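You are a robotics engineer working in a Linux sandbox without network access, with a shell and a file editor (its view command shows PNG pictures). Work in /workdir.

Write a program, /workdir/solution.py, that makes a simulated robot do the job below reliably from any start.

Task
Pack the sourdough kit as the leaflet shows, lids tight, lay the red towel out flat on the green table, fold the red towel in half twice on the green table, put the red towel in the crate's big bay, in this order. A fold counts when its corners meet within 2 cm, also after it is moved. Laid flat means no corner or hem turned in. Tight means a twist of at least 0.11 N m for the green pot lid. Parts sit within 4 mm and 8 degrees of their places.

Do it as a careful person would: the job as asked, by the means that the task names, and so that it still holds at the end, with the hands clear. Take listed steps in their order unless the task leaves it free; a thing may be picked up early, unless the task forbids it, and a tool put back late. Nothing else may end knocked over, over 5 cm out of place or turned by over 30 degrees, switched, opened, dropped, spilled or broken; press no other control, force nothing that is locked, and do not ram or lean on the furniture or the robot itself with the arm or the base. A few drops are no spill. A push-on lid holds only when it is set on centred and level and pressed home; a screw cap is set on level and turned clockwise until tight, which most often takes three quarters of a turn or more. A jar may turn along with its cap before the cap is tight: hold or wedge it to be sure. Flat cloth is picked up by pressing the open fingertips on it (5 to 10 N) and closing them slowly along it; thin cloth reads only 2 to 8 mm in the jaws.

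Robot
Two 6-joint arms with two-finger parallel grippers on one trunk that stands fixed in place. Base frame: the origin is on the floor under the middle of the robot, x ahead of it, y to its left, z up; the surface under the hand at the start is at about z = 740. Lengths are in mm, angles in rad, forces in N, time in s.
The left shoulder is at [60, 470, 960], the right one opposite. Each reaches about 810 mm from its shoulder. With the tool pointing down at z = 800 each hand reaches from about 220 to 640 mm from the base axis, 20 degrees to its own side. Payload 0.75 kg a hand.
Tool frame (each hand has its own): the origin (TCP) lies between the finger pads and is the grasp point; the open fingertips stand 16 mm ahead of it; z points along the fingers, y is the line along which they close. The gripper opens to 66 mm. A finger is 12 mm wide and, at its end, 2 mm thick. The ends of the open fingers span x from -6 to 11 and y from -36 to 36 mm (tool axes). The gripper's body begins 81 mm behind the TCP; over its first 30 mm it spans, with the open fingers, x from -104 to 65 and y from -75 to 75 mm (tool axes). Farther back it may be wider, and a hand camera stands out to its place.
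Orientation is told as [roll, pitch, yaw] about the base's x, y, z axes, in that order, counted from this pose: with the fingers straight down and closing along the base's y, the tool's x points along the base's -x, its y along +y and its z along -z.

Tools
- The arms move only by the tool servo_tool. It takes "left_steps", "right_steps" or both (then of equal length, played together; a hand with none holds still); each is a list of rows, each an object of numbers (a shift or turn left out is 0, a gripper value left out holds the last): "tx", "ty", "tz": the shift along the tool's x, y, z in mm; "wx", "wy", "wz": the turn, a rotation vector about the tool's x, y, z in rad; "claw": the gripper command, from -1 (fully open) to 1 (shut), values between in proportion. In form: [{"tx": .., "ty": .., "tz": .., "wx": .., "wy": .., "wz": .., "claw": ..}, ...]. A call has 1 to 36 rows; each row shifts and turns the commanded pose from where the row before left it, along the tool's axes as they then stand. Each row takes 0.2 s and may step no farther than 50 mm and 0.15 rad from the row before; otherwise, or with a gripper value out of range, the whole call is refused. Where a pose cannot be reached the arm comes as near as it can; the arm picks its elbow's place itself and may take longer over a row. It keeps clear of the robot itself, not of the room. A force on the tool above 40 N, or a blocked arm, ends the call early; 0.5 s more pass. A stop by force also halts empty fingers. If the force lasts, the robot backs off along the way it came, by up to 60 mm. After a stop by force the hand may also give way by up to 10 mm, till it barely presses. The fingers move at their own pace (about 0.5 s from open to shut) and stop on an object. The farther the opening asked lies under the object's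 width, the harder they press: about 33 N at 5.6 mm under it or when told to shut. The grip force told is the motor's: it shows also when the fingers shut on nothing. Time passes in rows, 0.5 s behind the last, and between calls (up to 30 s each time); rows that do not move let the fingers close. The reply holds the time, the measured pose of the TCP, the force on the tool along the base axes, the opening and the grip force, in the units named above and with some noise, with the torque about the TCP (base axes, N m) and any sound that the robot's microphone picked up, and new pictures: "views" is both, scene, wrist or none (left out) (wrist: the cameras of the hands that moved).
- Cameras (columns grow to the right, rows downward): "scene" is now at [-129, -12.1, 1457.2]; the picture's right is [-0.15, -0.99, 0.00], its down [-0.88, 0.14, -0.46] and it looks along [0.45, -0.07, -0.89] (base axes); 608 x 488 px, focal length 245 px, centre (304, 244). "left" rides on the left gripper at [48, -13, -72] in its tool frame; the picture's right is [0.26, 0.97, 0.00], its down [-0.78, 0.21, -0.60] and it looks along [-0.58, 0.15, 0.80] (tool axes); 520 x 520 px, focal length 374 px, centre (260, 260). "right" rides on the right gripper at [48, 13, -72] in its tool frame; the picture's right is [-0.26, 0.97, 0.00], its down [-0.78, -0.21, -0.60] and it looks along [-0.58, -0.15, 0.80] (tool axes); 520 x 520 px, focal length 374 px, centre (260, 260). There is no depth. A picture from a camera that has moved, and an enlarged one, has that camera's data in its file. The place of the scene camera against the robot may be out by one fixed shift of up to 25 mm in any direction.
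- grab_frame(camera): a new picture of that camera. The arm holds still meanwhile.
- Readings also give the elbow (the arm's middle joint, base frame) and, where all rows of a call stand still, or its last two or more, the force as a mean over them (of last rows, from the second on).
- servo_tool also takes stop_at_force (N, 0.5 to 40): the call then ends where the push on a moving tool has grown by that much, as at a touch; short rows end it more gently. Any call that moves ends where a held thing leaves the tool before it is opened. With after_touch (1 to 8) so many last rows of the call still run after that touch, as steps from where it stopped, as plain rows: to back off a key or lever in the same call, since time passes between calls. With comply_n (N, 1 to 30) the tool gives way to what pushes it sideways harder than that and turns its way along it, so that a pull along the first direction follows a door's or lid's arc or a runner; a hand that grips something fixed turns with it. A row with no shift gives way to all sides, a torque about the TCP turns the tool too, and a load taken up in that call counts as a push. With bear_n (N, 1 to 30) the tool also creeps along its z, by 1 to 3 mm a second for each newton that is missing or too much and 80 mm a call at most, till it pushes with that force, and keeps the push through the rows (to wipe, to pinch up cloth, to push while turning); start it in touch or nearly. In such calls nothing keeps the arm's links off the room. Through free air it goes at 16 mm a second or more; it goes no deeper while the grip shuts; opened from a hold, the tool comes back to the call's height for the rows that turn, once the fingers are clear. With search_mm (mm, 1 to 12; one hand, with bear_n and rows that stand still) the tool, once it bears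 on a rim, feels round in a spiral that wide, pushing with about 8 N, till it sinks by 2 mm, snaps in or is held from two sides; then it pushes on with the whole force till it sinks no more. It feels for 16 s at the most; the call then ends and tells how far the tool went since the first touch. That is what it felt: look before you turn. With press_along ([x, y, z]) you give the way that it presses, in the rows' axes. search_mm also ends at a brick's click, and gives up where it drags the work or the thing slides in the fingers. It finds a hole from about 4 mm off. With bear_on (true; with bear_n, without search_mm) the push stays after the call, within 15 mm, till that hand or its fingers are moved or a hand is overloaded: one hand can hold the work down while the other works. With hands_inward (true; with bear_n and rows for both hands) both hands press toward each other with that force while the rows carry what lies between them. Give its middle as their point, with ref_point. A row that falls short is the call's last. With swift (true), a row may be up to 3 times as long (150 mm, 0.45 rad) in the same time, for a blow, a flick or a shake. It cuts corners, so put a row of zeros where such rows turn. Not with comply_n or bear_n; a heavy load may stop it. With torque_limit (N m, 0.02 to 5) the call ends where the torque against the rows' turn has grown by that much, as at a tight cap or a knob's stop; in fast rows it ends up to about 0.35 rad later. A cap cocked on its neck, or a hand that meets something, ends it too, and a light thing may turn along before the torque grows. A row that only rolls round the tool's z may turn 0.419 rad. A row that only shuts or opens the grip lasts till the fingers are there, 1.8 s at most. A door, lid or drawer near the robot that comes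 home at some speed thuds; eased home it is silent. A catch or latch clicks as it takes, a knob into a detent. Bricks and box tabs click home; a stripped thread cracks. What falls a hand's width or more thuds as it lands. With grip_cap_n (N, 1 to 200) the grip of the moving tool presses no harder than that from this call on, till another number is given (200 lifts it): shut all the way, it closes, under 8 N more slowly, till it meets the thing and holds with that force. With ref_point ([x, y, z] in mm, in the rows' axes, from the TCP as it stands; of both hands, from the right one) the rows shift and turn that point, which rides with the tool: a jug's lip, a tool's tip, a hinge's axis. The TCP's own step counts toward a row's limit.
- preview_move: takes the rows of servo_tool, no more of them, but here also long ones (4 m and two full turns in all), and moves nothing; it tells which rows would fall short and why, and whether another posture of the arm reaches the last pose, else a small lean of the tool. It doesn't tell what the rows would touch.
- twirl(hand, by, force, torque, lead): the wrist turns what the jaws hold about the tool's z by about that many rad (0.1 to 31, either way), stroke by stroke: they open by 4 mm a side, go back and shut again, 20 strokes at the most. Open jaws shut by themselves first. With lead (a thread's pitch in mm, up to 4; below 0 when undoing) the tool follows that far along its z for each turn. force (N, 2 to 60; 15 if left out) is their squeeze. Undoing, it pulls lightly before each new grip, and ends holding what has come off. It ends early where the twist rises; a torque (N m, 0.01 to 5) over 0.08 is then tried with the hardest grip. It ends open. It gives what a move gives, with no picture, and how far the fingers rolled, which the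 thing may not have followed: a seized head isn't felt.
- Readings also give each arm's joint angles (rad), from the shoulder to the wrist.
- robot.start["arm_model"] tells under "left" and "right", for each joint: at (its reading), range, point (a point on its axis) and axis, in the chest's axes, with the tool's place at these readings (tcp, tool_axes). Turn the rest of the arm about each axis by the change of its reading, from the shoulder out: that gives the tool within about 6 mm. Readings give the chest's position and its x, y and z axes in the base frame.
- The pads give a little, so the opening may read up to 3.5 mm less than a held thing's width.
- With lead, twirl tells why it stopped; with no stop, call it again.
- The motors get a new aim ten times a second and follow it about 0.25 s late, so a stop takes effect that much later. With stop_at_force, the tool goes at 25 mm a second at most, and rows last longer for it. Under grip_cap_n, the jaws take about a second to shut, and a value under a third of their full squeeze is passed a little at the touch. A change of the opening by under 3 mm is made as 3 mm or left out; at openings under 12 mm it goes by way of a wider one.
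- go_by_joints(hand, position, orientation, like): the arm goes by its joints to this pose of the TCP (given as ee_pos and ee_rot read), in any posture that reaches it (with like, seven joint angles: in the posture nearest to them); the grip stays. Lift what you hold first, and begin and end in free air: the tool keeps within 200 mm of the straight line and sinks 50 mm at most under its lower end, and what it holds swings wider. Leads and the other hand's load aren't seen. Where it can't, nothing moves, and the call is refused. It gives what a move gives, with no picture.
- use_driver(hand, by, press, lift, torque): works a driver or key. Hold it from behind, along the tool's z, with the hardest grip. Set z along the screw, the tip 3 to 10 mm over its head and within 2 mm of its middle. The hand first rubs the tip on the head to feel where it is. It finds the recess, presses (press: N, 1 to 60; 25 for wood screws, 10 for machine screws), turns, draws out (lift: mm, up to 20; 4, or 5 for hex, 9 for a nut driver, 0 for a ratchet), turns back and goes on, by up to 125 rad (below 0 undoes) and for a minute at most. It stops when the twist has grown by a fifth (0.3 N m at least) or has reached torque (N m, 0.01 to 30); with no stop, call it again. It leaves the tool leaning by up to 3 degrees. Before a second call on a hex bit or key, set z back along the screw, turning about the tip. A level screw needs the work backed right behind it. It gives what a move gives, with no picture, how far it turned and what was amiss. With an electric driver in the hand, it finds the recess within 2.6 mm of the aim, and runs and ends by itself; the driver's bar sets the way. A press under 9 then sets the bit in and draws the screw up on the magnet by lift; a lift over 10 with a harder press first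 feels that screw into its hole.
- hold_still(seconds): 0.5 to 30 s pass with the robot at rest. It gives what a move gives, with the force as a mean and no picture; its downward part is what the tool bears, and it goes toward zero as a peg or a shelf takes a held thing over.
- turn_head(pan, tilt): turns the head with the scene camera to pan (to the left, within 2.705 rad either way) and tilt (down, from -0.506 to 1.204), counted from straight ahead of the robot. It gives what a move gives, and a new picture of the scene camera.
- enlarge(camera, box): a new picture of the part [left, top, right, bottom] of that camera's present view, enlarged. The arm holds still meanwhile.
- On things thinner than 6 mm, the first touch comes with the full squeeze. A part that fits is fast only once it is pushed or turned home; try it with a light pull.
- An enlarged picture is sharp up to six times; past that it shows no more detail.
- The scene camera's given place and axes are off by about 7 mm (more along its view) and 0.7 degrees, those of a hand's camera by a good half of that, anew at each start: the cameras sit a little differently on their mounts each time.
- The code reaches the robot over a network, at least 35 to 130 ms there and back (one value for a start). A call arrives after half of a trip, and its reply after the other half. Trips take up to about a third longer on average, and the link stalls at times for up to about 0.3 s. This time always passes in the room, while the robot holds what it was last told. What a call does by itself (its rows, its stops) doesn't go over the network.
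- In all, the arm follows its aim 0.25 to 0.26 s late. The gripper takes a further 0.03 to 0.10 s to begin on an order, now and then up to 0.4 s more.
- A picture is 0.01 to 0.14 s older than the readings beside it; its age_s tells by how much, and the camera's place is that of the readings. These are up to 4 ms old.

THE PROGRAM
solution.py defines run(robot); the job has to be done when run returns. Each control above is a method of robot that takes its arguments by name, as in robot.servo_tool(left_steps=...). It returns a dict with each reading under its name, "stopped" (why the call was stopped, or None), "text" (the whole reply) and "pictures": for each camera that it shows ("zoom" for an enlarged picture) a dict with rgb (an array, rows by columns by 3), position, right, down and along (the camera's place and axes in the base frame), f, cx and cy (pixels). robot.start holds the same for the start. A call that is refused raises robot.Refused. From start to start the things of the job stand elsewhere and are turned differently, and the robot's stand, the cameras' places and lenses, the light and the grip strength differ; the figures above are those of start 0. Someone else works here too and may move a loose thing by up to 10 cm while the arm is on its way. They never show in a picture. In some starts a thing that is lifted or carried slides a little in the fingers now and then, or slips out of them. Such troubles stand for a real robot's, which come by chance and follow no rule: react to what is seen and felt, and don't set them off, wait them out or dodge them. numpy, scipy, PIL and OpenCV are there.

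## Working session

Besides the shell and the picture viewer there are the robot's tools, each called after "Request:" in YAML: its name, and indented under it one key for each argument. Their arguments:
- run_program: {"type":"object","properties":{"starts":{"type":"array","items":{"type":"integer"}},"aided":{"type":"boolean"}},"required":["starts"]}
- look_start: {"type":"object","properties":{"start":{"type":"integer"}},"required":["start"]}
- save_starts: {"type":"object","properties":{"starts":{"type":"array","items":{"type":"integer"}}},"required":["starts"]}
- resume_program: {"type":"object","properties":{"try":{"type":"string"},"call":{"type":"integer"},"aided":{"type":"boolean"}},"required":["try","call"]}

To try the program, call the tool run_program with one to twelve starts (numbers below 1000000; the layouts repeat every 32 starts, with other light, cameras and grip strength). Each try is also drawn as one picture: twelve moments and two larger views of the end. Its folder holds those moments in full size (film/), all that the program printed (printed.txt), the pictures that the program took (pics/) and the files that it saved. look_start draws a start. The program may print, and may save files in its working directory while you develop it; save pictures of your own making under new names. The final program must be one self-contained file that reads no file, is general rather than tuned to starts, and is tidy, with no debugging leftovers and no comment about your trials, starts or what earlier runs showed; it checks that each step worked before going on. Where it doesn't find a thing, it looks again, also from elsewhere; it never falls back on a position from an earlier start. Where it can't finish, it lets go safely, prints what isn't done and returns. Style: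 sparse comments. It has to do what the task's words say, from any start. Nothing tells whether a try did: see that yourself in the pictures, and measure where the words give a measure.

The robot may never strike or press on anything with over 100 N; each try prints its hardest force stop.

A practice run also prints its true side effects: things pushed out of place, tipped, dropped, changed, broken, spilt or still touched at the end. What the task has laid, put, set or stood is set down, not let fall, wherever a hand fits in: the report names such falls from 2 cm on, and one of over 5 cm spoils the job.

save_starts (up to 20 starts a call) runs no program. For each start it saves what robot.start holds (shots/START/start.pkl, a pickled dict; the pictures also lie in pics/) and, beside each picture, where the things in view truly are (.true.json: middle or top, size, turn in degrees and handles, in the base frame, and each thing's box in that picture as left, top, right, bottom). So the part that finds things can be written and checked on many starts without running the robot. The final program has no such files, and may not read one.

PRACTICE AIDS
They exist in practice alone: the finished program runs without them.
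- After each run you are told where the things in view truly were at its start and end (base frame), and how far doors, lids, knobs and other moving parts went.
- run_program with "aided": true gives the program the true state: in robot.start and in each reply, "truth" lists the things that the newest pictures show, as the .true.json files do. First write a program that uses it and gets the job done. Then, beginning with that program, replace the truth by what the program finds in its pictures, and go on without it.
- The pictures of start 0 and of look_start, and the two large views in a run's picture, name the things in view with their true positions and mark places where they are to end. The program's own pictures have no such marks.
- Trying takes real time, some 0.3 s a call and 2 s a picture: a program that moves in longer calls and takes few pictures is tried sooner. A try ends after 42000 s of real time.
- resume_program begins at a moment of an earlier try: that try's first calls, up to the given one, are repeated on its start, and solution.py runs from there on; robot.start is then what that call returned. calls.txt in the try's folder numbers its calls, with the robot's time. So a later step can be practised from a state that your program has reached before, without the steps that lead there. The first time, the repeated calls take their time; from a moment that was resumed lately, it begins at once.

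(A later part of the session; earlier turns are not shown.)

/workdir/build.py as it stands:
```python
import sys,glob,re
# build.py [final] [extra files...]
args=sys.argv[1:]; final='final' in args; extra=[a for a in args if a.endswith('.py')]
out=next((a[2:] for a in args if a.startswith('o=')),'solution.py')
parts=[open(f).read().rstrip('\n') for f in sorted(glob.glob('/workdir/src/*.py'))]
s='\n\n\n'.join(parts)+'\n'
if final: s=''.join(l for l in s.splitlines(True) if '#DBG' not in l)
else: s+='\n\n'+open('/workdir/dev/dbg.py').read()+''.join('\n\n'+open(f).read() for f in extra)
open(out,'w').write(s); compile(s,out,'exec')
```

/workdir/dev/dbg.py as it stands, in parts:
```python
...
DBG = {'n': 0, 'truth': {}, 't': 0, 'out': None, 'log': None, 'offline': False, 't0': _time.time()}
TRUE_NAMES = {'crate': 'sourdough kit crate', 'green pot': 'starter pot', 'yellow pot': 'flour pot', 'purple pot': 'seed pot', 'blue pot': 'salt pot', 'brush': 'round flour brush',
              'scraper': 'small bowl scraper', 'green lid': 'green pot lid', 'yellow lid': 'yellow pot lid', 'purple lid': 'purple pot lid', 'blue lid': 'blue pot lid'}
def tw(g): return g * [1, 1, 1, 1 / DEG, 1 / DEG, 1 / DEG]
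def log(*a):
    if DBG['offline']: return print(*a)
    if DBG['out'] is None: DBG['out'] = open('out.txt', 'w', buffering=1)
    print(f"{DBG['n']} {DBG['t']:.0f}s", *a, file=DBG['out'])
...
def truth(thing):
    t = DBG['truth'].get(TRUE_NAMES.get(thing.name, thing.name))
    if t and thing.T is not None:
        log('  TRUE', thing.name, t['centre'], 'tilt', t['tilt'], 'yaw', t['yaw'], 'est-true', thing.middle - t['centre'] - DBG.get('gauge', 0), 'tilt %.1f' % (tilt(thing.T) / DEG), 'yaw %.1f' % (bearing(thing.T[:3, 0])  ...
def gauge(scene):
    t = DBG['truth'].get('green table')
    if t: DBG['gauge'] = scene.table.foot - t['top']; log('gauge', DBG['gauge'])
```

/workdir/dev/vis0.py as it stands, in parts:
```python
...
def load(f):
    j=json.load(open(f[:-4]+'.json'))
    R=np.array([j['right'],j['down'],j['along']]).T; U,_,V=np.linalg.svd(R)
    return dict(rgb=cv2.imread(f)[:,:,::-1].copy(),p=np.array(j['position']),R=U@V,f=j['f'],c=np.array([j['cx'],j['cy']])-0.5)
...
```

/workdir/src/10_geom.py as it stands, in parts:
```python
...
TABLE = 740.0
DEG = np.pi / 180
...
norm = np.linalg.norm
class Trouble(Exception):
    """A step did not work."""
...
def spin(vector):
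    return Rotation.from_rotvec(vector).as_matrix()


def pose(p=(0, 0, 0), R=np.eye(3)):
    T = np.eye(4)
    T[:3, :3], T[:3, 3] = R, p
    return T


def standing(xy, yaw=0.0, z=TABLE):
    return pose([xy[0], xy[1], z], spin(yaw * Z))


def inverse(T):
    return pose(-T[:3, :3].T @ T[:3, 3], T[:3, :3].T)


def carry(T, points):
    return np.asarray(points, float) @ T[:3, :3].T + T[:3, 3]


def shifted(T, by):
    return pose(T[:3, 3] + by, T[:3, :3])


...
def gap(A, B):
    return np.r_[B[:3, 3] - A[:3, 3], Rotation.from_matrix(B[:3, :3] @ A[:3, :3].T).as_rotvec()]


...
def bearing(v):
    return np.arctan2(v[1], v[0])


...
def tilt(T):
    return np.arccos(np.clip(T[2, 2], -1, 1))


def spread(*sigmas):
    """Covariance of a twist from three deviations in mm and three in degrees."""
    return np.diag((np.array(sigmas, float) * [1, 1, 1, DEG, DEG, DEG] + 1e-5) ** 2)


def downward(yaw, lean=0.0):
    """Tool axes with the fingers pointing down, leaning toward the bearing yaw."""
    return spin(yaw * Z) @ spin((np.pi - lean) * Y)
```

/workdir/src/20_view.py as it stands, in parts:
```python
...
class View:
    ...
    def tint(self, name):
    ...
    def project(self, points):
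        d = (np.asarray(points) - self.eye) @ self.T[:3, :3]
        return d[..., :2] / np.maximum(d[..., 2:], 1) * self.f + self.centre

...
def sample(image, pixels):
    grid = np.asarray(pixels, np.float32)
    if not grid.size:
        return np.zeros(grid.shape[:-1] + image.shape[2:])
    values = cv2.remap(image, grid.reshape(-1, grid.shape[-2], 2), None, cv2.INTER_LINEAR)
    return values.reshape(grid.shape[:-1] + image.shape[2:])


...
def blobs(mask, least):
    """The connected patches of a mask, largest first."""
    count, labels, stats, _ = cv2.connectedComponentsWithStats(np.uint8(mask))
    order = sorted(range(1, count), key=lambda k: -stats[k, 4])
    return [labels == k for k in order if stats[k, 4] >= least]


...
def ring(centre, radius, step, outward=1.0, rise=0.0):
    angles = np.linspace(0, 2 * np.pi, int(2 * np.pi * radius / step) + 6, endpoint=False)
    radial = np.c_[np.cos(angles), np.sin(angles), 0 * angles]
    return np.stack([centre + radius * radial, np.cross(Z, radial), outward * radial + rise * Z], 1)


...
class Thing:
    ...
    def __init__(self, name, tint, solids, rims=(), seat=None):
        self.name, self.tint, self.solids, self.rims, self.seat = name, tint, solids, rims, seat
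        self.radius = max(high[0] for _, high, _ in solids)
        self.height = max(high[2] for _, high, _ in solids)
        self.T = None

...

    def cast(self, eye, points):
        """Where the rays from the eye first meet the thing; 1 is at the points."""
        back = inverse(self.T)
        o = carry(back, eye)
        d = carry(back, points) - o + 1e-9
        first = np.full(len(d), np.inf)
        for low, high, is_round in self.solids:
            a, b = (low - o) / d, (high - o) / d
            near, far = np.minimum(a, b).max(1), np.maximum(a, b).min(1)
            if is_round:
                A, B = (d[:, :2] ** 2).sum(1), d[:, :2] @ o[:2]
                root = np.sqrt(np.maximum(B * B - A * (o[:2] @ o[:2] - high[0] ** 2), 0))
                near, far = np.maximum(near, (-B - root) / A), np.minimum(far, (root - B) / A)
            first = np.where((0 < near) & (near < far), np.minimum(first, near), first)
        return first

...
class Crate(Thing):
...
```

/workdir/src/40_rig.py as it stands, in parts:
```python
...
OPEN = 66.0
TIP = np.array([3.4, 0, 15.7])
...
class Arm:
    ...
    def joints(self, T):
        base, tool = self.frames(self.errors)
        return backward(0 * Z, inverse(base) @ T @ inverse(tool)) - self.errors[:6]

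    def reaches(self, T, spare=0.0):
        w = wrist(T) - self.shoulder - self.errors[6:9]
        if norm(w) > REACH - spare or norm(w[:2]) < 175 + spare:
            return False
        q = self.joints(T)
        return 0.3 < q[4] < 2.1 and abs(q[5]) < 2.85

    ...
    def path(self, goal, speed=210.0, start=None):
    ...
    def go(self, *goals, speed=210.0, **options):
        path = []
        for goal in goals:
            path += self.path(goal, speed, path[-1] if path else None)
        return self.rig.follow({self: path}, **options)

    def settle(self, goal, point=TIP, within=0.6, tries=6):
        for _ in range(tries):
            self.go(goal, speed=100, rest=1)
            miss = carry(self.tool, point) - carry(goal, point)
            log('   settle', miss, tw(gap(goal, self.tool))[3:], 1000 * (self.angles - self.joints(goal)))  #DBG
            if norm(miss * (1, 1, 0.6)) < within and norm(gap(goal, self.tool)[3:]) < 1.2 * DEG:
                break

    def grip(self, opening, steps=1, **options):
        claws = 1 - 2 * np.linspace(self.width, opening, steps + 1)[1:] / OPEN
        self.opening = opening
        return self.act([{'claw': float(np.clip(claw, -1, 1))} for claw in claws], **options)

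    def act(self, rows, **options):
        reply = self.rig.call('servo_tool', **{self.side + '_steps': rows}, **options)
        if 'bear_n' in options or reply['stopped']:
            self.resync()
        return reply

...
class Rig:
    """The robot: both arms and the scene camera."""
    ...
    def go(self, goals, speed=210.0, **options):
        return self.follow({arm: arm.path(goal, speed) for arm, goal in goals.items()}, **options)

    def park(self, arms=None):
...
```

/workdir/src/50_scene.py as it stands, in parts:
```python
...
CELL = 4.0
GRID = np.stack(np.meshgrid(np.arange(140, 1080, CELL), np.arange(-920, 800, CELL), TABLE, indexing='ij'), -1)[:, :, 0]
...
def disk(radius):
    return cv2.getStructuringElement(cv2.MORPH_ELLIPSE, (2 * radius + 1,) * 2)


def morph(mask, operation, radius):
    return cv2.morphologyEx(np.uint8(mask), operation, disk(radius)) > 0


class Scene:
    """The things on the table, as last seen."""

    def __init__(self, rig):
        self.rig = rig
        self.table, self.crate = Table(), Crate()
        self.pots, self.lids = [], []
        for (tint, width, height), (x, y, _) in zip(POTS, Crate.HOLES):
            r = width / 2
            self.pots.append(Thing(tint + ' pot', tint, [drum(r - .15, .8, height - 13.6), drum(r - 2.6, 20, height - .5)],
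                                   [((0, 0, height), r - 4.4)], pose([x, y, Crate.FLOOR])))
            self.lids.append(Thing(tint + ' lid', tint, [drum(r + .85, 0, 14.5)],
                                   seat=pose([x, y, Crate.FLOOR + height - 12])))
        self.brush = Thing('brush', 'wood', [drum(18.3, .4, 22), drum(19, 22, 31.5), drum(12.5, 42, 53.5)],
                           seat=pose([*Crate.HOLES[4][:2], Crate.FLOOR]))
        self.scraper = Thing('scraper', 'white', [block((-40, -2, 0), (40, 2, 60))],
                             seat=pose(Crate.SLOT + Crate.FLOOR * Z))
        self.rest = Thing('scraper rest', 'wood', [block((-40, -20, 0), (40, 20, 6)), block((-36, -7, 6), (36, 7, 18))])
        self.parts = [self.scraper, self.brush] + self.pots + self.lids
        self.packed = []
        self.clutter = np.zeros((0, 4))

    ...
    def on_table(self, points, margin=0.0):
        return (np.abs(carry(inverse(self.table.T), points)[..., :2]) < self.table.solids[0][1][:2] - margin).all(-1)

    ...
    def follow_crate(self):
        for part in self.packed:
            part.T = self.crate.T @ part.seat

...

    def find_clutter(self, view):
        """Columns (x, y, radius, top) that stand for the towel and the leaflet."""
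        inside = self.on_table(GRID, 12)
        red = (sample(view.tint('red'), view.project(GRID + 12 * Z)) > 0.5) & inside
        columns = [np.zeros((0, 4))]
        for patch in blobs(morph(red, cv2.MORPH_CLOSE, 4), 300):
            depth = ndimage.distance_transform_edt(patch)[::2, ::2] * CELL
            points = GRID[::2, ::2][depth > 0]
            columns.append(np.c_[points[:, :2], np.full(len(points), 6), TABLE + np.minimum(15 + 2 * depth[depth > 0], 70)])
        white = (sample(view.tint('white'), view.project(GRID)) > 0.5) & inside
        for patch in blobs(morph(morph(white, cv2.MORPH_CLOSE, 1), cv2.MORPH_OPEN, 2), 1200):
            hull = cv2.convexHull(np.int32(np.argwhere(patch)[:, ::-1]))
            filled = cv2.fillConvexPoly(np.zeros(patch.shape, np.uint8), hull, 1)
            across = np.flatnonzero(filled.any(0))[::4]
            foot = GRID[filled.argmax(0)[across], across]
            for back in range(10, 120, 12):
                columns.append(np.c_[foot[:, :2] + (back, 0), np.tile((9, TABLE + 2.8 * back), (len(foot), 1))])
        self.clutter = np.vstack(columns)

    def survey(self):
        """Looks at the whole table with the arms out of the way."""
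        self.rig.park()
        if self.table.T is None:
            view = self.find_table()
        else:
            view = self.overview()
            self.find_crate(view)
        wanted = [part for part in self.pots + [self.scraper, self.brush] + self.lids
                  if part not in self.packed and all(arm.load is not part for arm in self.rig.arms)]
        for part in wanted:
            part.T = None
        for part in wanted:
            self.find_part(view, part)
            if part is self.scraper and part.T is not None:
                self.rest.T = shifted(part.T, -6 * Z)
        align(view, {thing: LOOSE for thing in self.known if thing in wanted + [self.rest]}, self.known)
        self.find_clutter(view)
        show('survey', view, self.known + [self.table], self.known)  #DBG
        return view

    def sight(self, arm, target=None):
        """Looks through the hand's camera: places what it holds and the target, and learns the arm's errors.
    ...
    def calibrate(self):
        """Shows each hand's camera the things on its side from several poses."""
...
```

View /workdir/v/a.png

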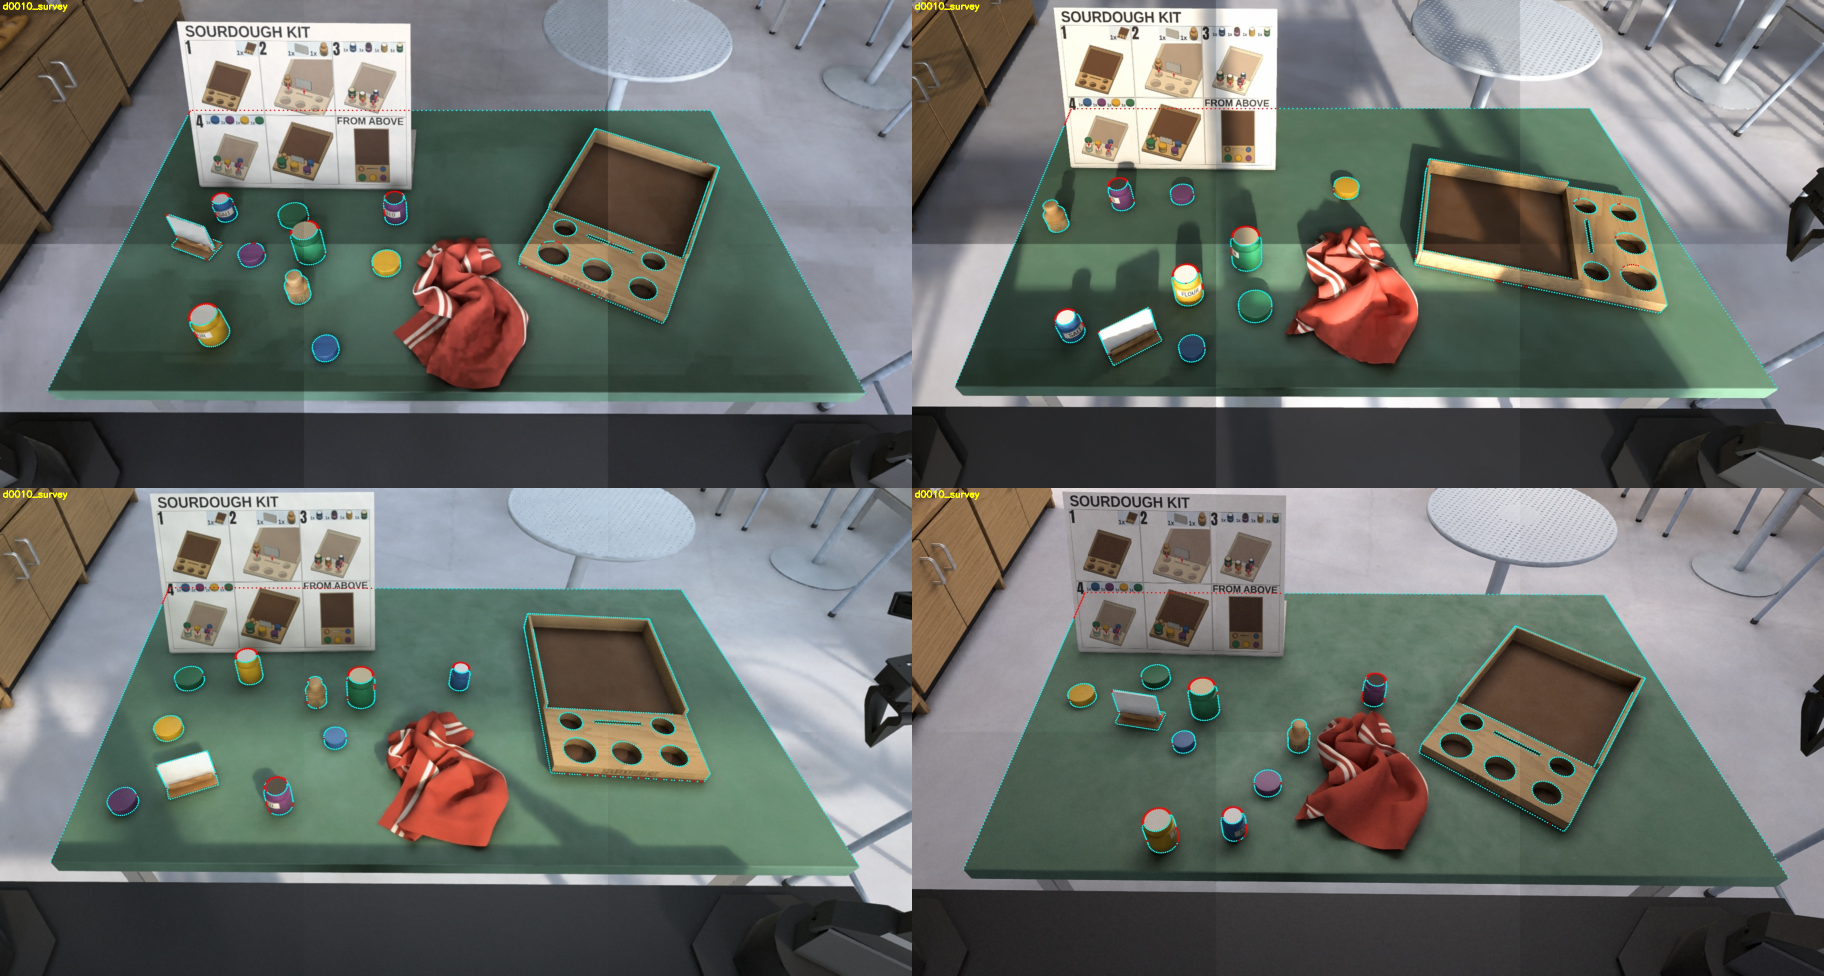

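```bash
cd /workdir && python3 - <<'EOF'
import re
p='src/10_geom.py'; s=open(p).read()
s=s.replace("return Rotation.from_rotvec(vector).as_matrix()","return cv2.Rodrigues(np.asarray(vector, float))[0]")
open(p,'w').write(s)

p='src/20_view.py'; s=open(p).read()
s=s.replace('''    def cast(self, eye, points):''','''    def corners(self):
        """For each solid, points that span it, in the thing's own frame."""
        for low, high, is_round in self.solids:
            plan = (ring(0 * Z, high[0], 12)[:, 0, :2] if is_round else
                    [(x, y) for x in np.linspace(low[0], high[0], 5) for y in (low[1], high[1])])
            yield np.array([[x, y, z] for x, y in plan for z in (low[2], high[2])])

    def cast(self, eye, points):''',1)
open(p,'w').write(s)

p='src/50_scene.py'; s=open(p).read()
a=s.index('    def find_clutter'); b=s.index('    def survey')
s=s[:a]+'''    def find_clutter(self, view):
        """Estimates the heights of the towel and of the leaflet, which leans away from its foot."""
        inside = self.on_table(GRID, 12)
        self.towel = np.zeros(GRID.shape[:2], np.float32)
        red = (sample(view.tint('red'), view.project(GRID + 12 * Z)) > 0.5) & inside
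        for patch in blobs(morph(red, cv2.MORPH_CLOSE, 4), 300):
            self.towel[patch] = np.minimum(15 + 1.5 * CELL * ndimage.distance_transform_edt(patch), 60)[patch]
        self.leaflet = np.zeros_like(self.towel)
        white = (sample(view.tint('white'), view.project(GRID)) > 0.5) & inside
        for patch in blobs(morph(morph(white, cv2.MORPH_CLOSE, 1), cv2.MORPH_OPEN, 2), 1200):
            behind = np.cumsum(footprint(GRID[patch]), axis=0) * CELL
            self.leaflet = np.maximum(self.leaflet, np.minimum(2.8 * behind, 280), dtype=np.float32)

'''+s[b:]
s=s.replace("self.clutter = np.zeros((0, 4))","self.towel = self.leaflet = None")
s=s.replace('''class Scene:''','''def cells(points):
    return np.clip(np.rint((points[..., :2] - GRID[0, 0, :2]) / CELL), 0, np.array(GRID.shape[:2]) - 1).astype(np.int32)


def footprint(points):
    hull = cv2.convexHull(cells(points)[:, ::-1].copy())
    return cv2.fillConvexPoly(np.zeros(GRID.shape[:2], np.float32), hull, 1.0)


class Scene:''')
open(p,'w').write(s)

p='src/40_rig.py'; s=open(p).read()
a=s.index('    def settle'); b=s.index('    def grip')
s=s[:a]+'''    def miss(self, goal, point=TIP):
        return carry(self.tool, point) - carry(goal, point)

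    def settle(self, goal, point=TIP, within=1.0, tries=5):
        for _ in range(tries):
            self.go(goal, speed=100, rest=1)
            log('   settle', self.miss(goal, point), tw(gap(goal, self.tool))[3:], 1000 * (self.angles - self.joints(goal)))  #DBG
            if norm(self.miss(goal, point) * (1, 1, 0.5)) < within and norm(gap(goal, self.tool)[3:]) < 1.2 * DEG:
                break

'''+s[b:]
open(p,'w').write(s)
EOF
cat > src/55_plan.py <<'EOF'
# ---------------------------------------------------------------- keeping clear

BODY = np.array([[x, y, -81.0] for x in np.linspace(-104, 65, 13) for y in np.linspace(-75, 75, 11)]
                + [[65, y, z] for z in np.linspace(-72, -150, 6) for y in np.linspace(-45, 45, 7)])


def hand_points(opening):
    fingers = [[x, side * (opening / 2 + y), TIP[2] - d] for d in range(0, 97, 8) for side in (-1, 1)
               for x in np.linspace(-3 - .353 * d, 10 + .196 * d, 3 + d // 30) for y in (.095 * d, 2 + .445 * d)]
    return np.vstack([fingers, BODY])


class Relief:
    """How high things stand on the table, widened by margins of 0 to 4 cells."""

    def __init__(self, scene, *without):
        heights = TABLE + np.maximum(scene.towel, scene.leaflet)
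        for thing in scene.known:
            if thing not in without:
                for corners in thing.corners():
                    corners = carry(thing.T, corners)
                    heights = np.maximum(heights, footprint(corners) * np.float32(corners[:, 2].max()))
        self.maps = np.array([cv2.dilate(heights, disk(margin)) for margin in range(5)])

    def depths(self, points):
        """How deep the points reach into the relief, for each margin."""
        i, j = cells(points).T
        return (self.maps[:, i, j] - points[:, 2]).max(1)

    def best_pose(self, arm, place, hold, opening, turns=24):
        """The cost and the tool pose of the best way to have a thing, held so, at that place."""
        points, best = hand_points(opening), (np.inf, None)
        for turn in range(turns):
            T = place @ pose(R=spin(2 * np.pi * turn / turns * Z)) @ inverse(hold)
            if arm.reaches(T, 6) and arm.reaches(shifted(T, 90 * Z)):
                depths = self.depths(carry(T, points))
                q = arm.joints(T)
                cost = np.clip(depths[1:], 0, 12) @ (1.5, .8, .4, .2) + 2 * abs(q[3]) + 2 * q[5] ** 2
                if depths[0] < 0 and cost < best[0]:
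                    best = cost, T
        return best

    def travel(self, arm, goal, rest=2):
        """Up, across over everything and down to the goal."""
        points = hand_points(arm.width)
        if arm.load:
            points = np.vstack([points] + [carry(arm.hold, corners) for corners in arm.load.corners()])
        for _ in range(3):
            start = arm.tool
            top = max(T[2, 3] + self.depths(carry(T, points))[-1] for T in [start] + arm.path(goal, 60)) + 15
            arm.go(*[shifted(T, (top - T[2, 3]) * Z) for T in (start, goal) if T[2, 3] < top], goal, rest=rest)
            arm.check_load()
            if norm(arm.miss(goal)) < 12:
                return
        raise Trouble(f'the {arm.side} arm is held up')
EOF
cat > src/60_kit.py <<'EOF'
# ---------------------------------------------------------------- packing the kit

PAD = np.array([2.6, 0, 11.7])
LEANS = np.array([0, 10, 20, 27, 34, 40, 46]) * DEG


def holding(part, lean):
    """The pose of a round part in the tool frame when it is held at that lean."""
    height = 7 + 2 * np.sin(lean) if part.height < 20 else max(part.height - 20, 27.5)
    R = downward(0, lean)
    return inverse(pose(height * Z - R @ PAD, R))


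class Packer:
    def __init__(self, rig, scene):
        self.rig, self.scene = rig, scene

    def seat(self, part):
        return self.scene.crate.T @ part.seat

    def transfer(self, relief, arm, part, source, target):
        """The cost and the hold of the arm's best way to take the part from one place to the other."""
        best = np.inf, None
        for lean in LEANS:
            hold, cost = holding(part, lean), 40 * lean
            for place, opening in ((target, part.width + 8), (source, part.width + 20)):
                if cost < best[0]:
                    cost += relief.best_pose(arm, place, hold, min(opening, OPEN))[0]
            best = min(best, (cost, hold), key=lambda option: option[0])
        return best

    def free_spots(self, relief, room):
        """Free places on the table, those first that both arms reach best."""
        free = (relief.maps[0] < TABLE + 1) & self.scene.on_table(GRID, 10)
        space = ndimage.distance_transform_edt(free)[::4, ::4] * CELL
        spots, space = GRID[::4, ::4][space > room], space[space > room]
        beyond = [np.maximum(norm((spots - arm.shoulder)[:, :2], axis=1) - 570, 0) for arm in self.rig.arms]
        spots = spots[np.argsort(beyond[0] + 1.6 * beyond[1] - 2 * np.minimum(space, room + 25))]
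        while len(spots):
            yield standing(spots[0])
            spots = spots[norm(spots - spots[0], axis=1) > 30]

    def next_hop(self, part):
        """The arm, the hold and the place (None for its seat) of the part's next move."""
        relief, right = Relief(self.scene, part), self.rig.right
        cost, hold = self.transfer(relief, right, part, part.T, self.seat(part))
        options = [(cost, right, hold, None)]
        for spot, _ in zip(self.free_spots(relief, part.radius + 14), range(40)):
            if len(options) > 8 or cost < 35:
                break
            onward = self.transfer(relief, right, part, spot, self.seat(part))[0]
            for arm in self.rig.arms:
                first, hold = self.transfer(relief, arm, part, part.T, spot)
                if hold is not None and norm(spot[:3, 3] - part.foot) > 30:
                    options.append((25 + first + min(onward, 200), arm, hold, spot))
        cost, arm, hold, spot = min(options, key=lambda option: option[0])
        if hold is None:
            raise Trouble(f'no hand can take the {part.name}')
        log('hop', part.name, part.foot, arm.side, 'lean %.0f' % (180 - tilt(hold) / DEG), 'to', spot if spot is None else spot[:3, 3], 'cost %.0f' % cost)  #DBG
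        return arm, hold, spot

    def take(self, arm, part, hold, turns=24):
        opening = min(part.width + 20, OPEN)
        for _ in range(3):
            relief, before = Relief(self.scene, part), part.T
            T = relief.best_pose(arm, part.T, hold, opening, turns)[1]
            if T is None:
                raise Trouble(f'the {part.name} cannot be reached')
            rise = (part.foot[2] + part.height + 14 - carry(T, TIP)[2]) * Z
            arm.grip(opening)
            Relief(self.scene).travel(arm, shifted(T, rise))
            if self.scene.sight(arm, part)[part] < 0.2:
                raise Trouble(f'the {part.name} is no longer where it was')
            T = part.T @ inverse(before) @ T if turns == 2 else shifted(T, part.foot - before[:3, 3])
            if norm(part.foot - before[:3, 3]) < 8:
                break
        else:
            raise Trouble(f'the {part.name} keeps moving')
        truth(part)  #DBG
        arm.go(shifted(T, rise - 5 * Z), T, speed=90, rest=1)
        if abs(arm.miss(T)[2]) > 7:
            raise Trouble(f'the fingers do not pass the {part.name}')
        if norm(arm.miss(T)) > 1.8:
            arm.settle(T, within=1.5, tries=2)
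        arm.grip(part.width + 4)
        arm.grip(0)
        log('took', part.name, arm.miss(T), arm.width)  #DBG
        truth(part)  #DBG
        if not max(part.width - 6, 1) < arm.width < part.width + 3:
            raise Trouble(f'the fingers missed the {part.name}')
        arm.load, arm.hold = part, inverse(arm.tool) @ part.T
        arm.hold[1, 3] = 0
        arm.go(shifted(T, (20 if turns == 2 else 12) * Z), speed=60)

    def release(self, arm, rise=40.0):
        if arm.load:
            arm.load.T = arm.tool @ arm.hold
        arm.load = None
        arm.grip(min(arm.width + 11, OPEN), 2)
        arm.go(shifted(arm.tool, rise * Z), speed=120)

    def put_down(self, arm, spot):
        part = arm.load
        relief = Relief(self.scene, part)
        T = relief.best_pose(arm, spot, arm.hold, part.width + 8)[1]
        if T is None:
            raise Trouble(f'no room to set the {part.name} down')
        relief.travel(arm, shifted(T, 14 * Z))
        self.scene.sight(arm)
        T = upright(T @ arm.hold, spot[:3, 3]) @ inverse(arm.hold)
        arm.go(shifted(T, -1.5 * Z), speed=50, rest=1, touching=True)
        log('put', part.name, arm.miss(T))  #DBG
        self.release(arm)
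        truth(part)  #DBG

    def insert(self, arm):
        """Lowers the held part into its seat."""
        part, crate = arm.load, self.scene.crate
        relief = Relief(self.scene, part)
        T = relief.best_pose(arm, self.seat(part), arm.hold, part.width + 8)[1]
        if T is None:
            raise Trouble(f'the seat of the {part.name} cannot be reached')
        depth = 12 if part in self.scene.lids else Crate.DECK - Crate.FLOOR
        relief.travel(arm, shifted(T, (depth + 22) * Z))
        if self.scene.sight(arm, crate)[crate] < 0.4:
            raise Trouble('the crate is no longer where it was')
        truth(part)  #DBG
        truth(crate)  #DBG
        T = upright(T @ arm.hold, self.seat(part)[:3, 3]) @ inverse(arm.hold)
        foot = arm.hold[:3, 3]
        arm.settle(shifted(T, (depth + 4) * Z), foot)
        seated(self, part)  #DBG
        arm.go(shifted(T, (depth - 8) * Z), speed=60, rest=1, touching=True)
        log('entry', part.name, arm.miss(T, foot) - depth * Z)  #DBG
        seated(self, part)  #DBG
        if arm.miss(T, foot)[2] > depth - 3.5:
            r = arm.act([{}] * 2, bear_n=8, search_mm=5, press_along=(-arm.command[2, :3]).tolist())
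            log('search', part.name, arm.miss(T, foot) - depth * Z)  #DBG
            seated(self, part)  #DBG
        arm.go(shifted(arm.tool, (-2 - arm.miss(T, foot)[2]) * Z), speed=60, rest=1, touching=True)
        log('bottom', part.name, arm.miss(T, foot))  #DBG
        seated(self, part)  #DBG
        if part in self.scene.lids:
            arm.act([{}] * 8, bear_n=25, press_along=(-arm.command[2, :3]).tolist())
            log('pressed', part.name, arm.miss(T, foot))  #DBG
            seated(self, part)  #DBG
            arm.act([{'tz': -.01}])
            log('after', part.name, arm.miss(T, foot), self.rig.reply['right_ft_force'])  #DBG
        self.release(arm)
        seated(self, part)  #DBG
        self.scene.packed.append(part)
        self.scene.follow_crate()

    def advance(self, part):
        while part not in self.scene.packed:
            arm, hold, spot = self.next_hop(part)
            self.rig.park([other for other in self.rig.arms if other is not arm])
            self.take(arm, part, hold)
            if spot is None:
                self.insert(arm)
            else:
                self.put_down(arm, spot)
                part.T = standing(part.foot)
EOF
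python3 - <<'EOF'
p='/workdir/src/10_geom.py'; s=open(p).read()
s=s.replace('''def spread(''','''def upright(T, p):
    return standing(p, bearing(T[:3, 0]), p[2])


def spread(''')
open(p,'w').write(s)
p='/workdir/src/20_view.py'; s=open(p).read()
s=s.replace('''        self.height = max(''','''        self.width = 2 * max(high[1] for _, high, _ in solids)
        self.height = max(''')
open(p,'w').write(s)
p='/workdir/src/40_rig.py'; s=open(p).read()
s=s.replace('''    def act(self''','''    def check_load(self):
        if self.load and self.width < max(self.load.width - 12, 0.8):
            part, self.load = self.load, None
            raise Trouble(f'the {part.name} slipped out of the fingers')

    def act(self''')
open(p,'w').write(s)
EOF
cat >> dev/dbg.py <<'EOF'
def seated(packer, part):
    t = DBG['truth'].get(TRUE_NAMES.get(part.name, part.name)); c = DBG['truth'].get('sourdough kit crate')
    if t and c:
        C = standing(c['centre'], bearing(packer.scene.crate.T[:3, 0]))
        log('  SEAT', part.name, np.array(t['centre']) - carry(C @ part.seat, part.height / 2 * Z), 'tilt', t['tilt'], 'yaw', t['yaw'], 'z', t['foot_top_z'], 'crate', c['centre'][:2], c['yaw'], 'F', packer.rig.reply['right_ft_force'])
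EOF
cat > dev/x1.py <<'EOF'
def run(robot):
    rig = Rig(robot); s = Scene(rig)
    s.survey(); gauge(s)
    s.calibrate()
    p = Packer(rig, s)
    for part in (s.brush, s.pots[1], s.pots[3], s.lids[1], s.lids[3]):
        try: p.advance(part)
        except Trouble as e:
            log('TROUBLE', e)
            for a in rig.arms: p.release(a)
        s.survey()
EOF
python3 build.py dev/x1.py
```

```text
(no output)
```

Request:
run_program:
  starts: [2,6,12]
  aided: true

```text
start 2: the program ran to its end; ended at 315 s after 202 calls; force stops 0; side effects: none; picture: runs/010_start2/film.png
truly, at the start (base frame, mm): sourdough kit crate middle [601.0, -340.0, 758.0], turned -119.0 degrees; starter pot middle [514.0, 232.0, 771.0], turned 154.0 degrees; flour pot middle [348.0, 358.0, 768.0], turned -118.0 degrees; seed pot middle [606.0, 85.0, 765.0], turned -117.0 degrees; salt pot middle [610.0, 405.0, 762.0], turned -74.0 degrees; round flour brush middle [424.0, 236.0, 768.0], turned 0.0 degrees; small bowl scraper middle [533.0, 440.0, 776.0], turned -112.0 degrees; green pot lid middle [604.0, 278.0, 747.0], turned 161.0 degrees; yellow pot lid middle [488.0, 95.0, 747.0], turned -158.0 degrees; purple pot lid middle [507.0, 334.0, 747.0], turned -180.0 degrees; blue pot lid middle [320.0, 178.0, 747.0], turned -120.0 degrees; red towel middle [410.0, -37.0, 758.0], its own corners [[470.0, 22.0, 741.0], [540.0, -83.0, 752.0], [350.0, -58.0, 741.0], [351.0, 77.0, 741.0]], 29% lying open; green table top [600.0, -20.0, 740.0], turned -90.0 degrees; crate's big bay top [656.0, -370.0, 745.0], turned -119.0 degrees; scraper rest middle [533.0, 440.0, 749.0], turned -112.0 degrees
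truly, at the end (base frame, mm): sourdough kit crate middle [602.0, -340.0, 758.0], turned -119.0 degrees; starter pot middle [514.0, 232.0, 771.0], turned 154.0 degrees; flour pot middle [461.0, -261.0, 773.0], turned 144.0 degrees; seed pot middle [606.0, 85.0, 765.0], turned -117.0 degrees; salt pot middle [482.0, -360.0, 767.0], turned -119.0 degrees; round flour brush middle [560.0, -222.0, 773.0], turned -74.0 degrees; small bowl scraper middle [533.0, 440.0, 776.0], turned -112.0 degrees; green pot lid middle [604.0, 278.0, 747.0], turned 161.0 degrees; yellow pot lid middle [461.0, -261.0, 798.0], turned 110.0 degrees; purple pot lid middle [507.0, 334.0, 747.0], turned -180.0 degrees; blue pot lid middle [482.0, -360.0, 786.0], turned -75.0 degrees; red towel middle [410.0, -37.0, 758.0], its own corners [[470.0, 22.0, 741.0], [540.0, -83.0, 752.0], [350.0, -58.0, 741.0], [351.0, 77.0, 741.0]], 29% lying open; green table top [600.0, -20.0, 740.0], turned -90.0 degrees; crate's big bay top [656.0, -370.0, 745.0], turned -119.0 degrees; scraper rest middle [533.0, 440.0, 749.0], turned -112.0 degrees

start 6: the program ran to its end; ended at 292 s after 190 calls; force stops 0; side effects: sk brush on the floor; picture: runs/010_start6/film.png
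truly, at the start (base frame, mm): sourdough kit crate middle [605.0, -438.0, 758.0], turned -94.0 degrees; starter pot middle [589.0, 24.0, 771.0], turned 26.0 degrees; flour pot middle [647.0, 241.0, 768.0], turned 140.0 degrees; seed pot middle [354.0, 149.0, 765.0], turned -134.0 degrees; salt pot middle [629.0, -165.0, 762.0], turned 86.0 degrees; round flour brush middle [582.0, 107.0, 768.0], turned -3.0 degrees; small bowl scraper middle [394.0, 300.0, 776.0], turned -69.0 degrees; green pot lid middle [635.0, 358.0, 747.0], turned 20.0 degrees; yellow pot lid middle [507.0, 366.0, 747.0], turned 88.0 degrees; purple pot lid middle [353.0, 400.0, 747.0], turned 120.0 degrees; blue pot lid middle [487.0, 67.0, 747.0], turned 38.0 degrees; red towel middle [413.0, -109.0, 756.0], its own corners [[455.0, -69.0, 741.0], [544.0, -143.0, 752.0], [350.0, -121.0, 741.0], [319.0, -6.0, 741.0]], 28% lying open; green table top [600.0, -120.0, 740.0], turned -90.0 degrees; crate's big bay top [667.0, -442.0, 745.0], turned -94.0 degrees
truly, at the end (base frame, mm): sourdough kit crate middle [605.0, -438.0, 758.0], turned -94.0 degrees; starter pot middle [589.0, 24.0, 771.0], turned 26.0 degrees; flour pot middle [445.0, -427.0, 773.0], turned 47.0 degrees; seed pot middle [354.0, 149.0, 765.0], turned -134.0 degrees; salt pot middle [629.0, -165.0, 762.0], turned 86.0 degrees; small bowl scraper middle [394.0, 300.0, 776.0], turned -69.0 degrees; green pot lid middle [635.0, 358.0, 747.0], turned 20.0 degrees; yellow pot lid middle [445.0, -427.0, 798.0], turned -4.0 degrees; purple pot lid middle [353.0, 400.0, 747.0], turned 120.0 degrees; blue pot lid middle [505.0, -509.0, 752.0], turned -50.0 degrees; red towel middle [413.0, -109.0, 756.0], its own corners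 [[455.0, -69.0, 741.0], [544.0, -143.0, 752.0], [350.0, -121.0, 741.0], [319.0, -6.0, 741.0]], 28% lying open; green table top [600.0, -120.0, 740.0], turned -90.0 degrees; crate's big bay top [667.0, -442.0, 745.0], turned -94.0 degrees; scraper rest middle [394.0, 300.0, 749.0], turned -69.0 degrees

start 12: the program ran to its end; ended at 279 s after 186 calls; force stops 0; side effects: none; picture: runs/010_start12/film.png
truly, at the start (base frame, mm): sourdough kit crate middle [555.0, -440.0, 758.0], turned -128.0 degrees; starter pot middle [574.0, 159.0, 771.0], turned 53.0 degrees; flour pot middle [304.0, 194.0, 768.0], turned 16.0 degrees; seed pot middle [608.0, -154.0, 765.0], turned 57.0 degrees; salt pot middle [319.0, 86.0, 762.0], turned -25.0 degrees; round flour brush middle [492.0, -13.0, 768.0], turned 56.0 degrees; small bowl scraper middle [551.0, 275.0, 776.0], turned -101.0 degrees; green pot lid middle [657.0, 264.0, 747.0], turned 146.0 degrees; yellow pot lid middle [604.0, 394.0, 747.0], turned -170.0 degrees; purple pot lid middle [405.0, 38.0, 747.0], turned -60.0 degrees; blue pot lid middle [492.0, 187.0, 747.0], turned 136.0 degrees; red towel middle [430.0, -118.0, 759.0], its own corners [[481.0, -69.0, 741.0], [550.0, -166.0, 741.0], [351.0, -127.0, 741.0], [335.0, -5.0, 751.0]], 27% lying open; green table top [600.0, -120.0, 740.0], turned -90.0 degrees; crate's big bay top [604.0, -478.0, 745.0], turned -128.0 degrees; scraper rest middle [551.0, 275.0, 749.0], turned -101.0 degrees
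truly, at the end (base frame, mm): sourdough kit crate middle [555.0, -440.0, 758.0], turned -128.0 degrees; starter pot middle [574.0, 159.0, 771.0], turned 53.0 degrees; flour pot middle [429.0, -341.0, 773.0], turned -36.0 degrees; seed pot middle [608.0, -154.0, 765.0], turned 57.0 degrees; salt pot middle [433.0, -443.0, 767.0], turned -78.0 degrees; round flour brush middle [519.0, -321.0, 780.0], turned 41.0 degrees; small bowl scraper middle [551.0, 275.0, 776.0], turned -101.0 degrees; green pot lid middle [657.0, 264.0, 747.0], turned 146.0 degrees; yellow pot lid middle [429.0, -341.0, 798.0], turned 94.0 degrees; purple pot lid middle [405.0, 38.0, 747.0], turned -60.0 degrees; blue pot lid middle [433.0, -443.0, 786.0], turned -7.0 degrees; red towel middle [430.0, -118.0, 759.0], its own corners [[481.0, -69.0, 741.0], [550.0, -166.0, 741.0], [351.0, -127.0, 741.0], [335.0, -5.0, 751.0]], 27% lying open; green table top [600.0, -120.0, 740.0], turned -90.0 degrees; crate's big bay top [604.0, -478.0, 745.0], turned -128.0 degrees
```

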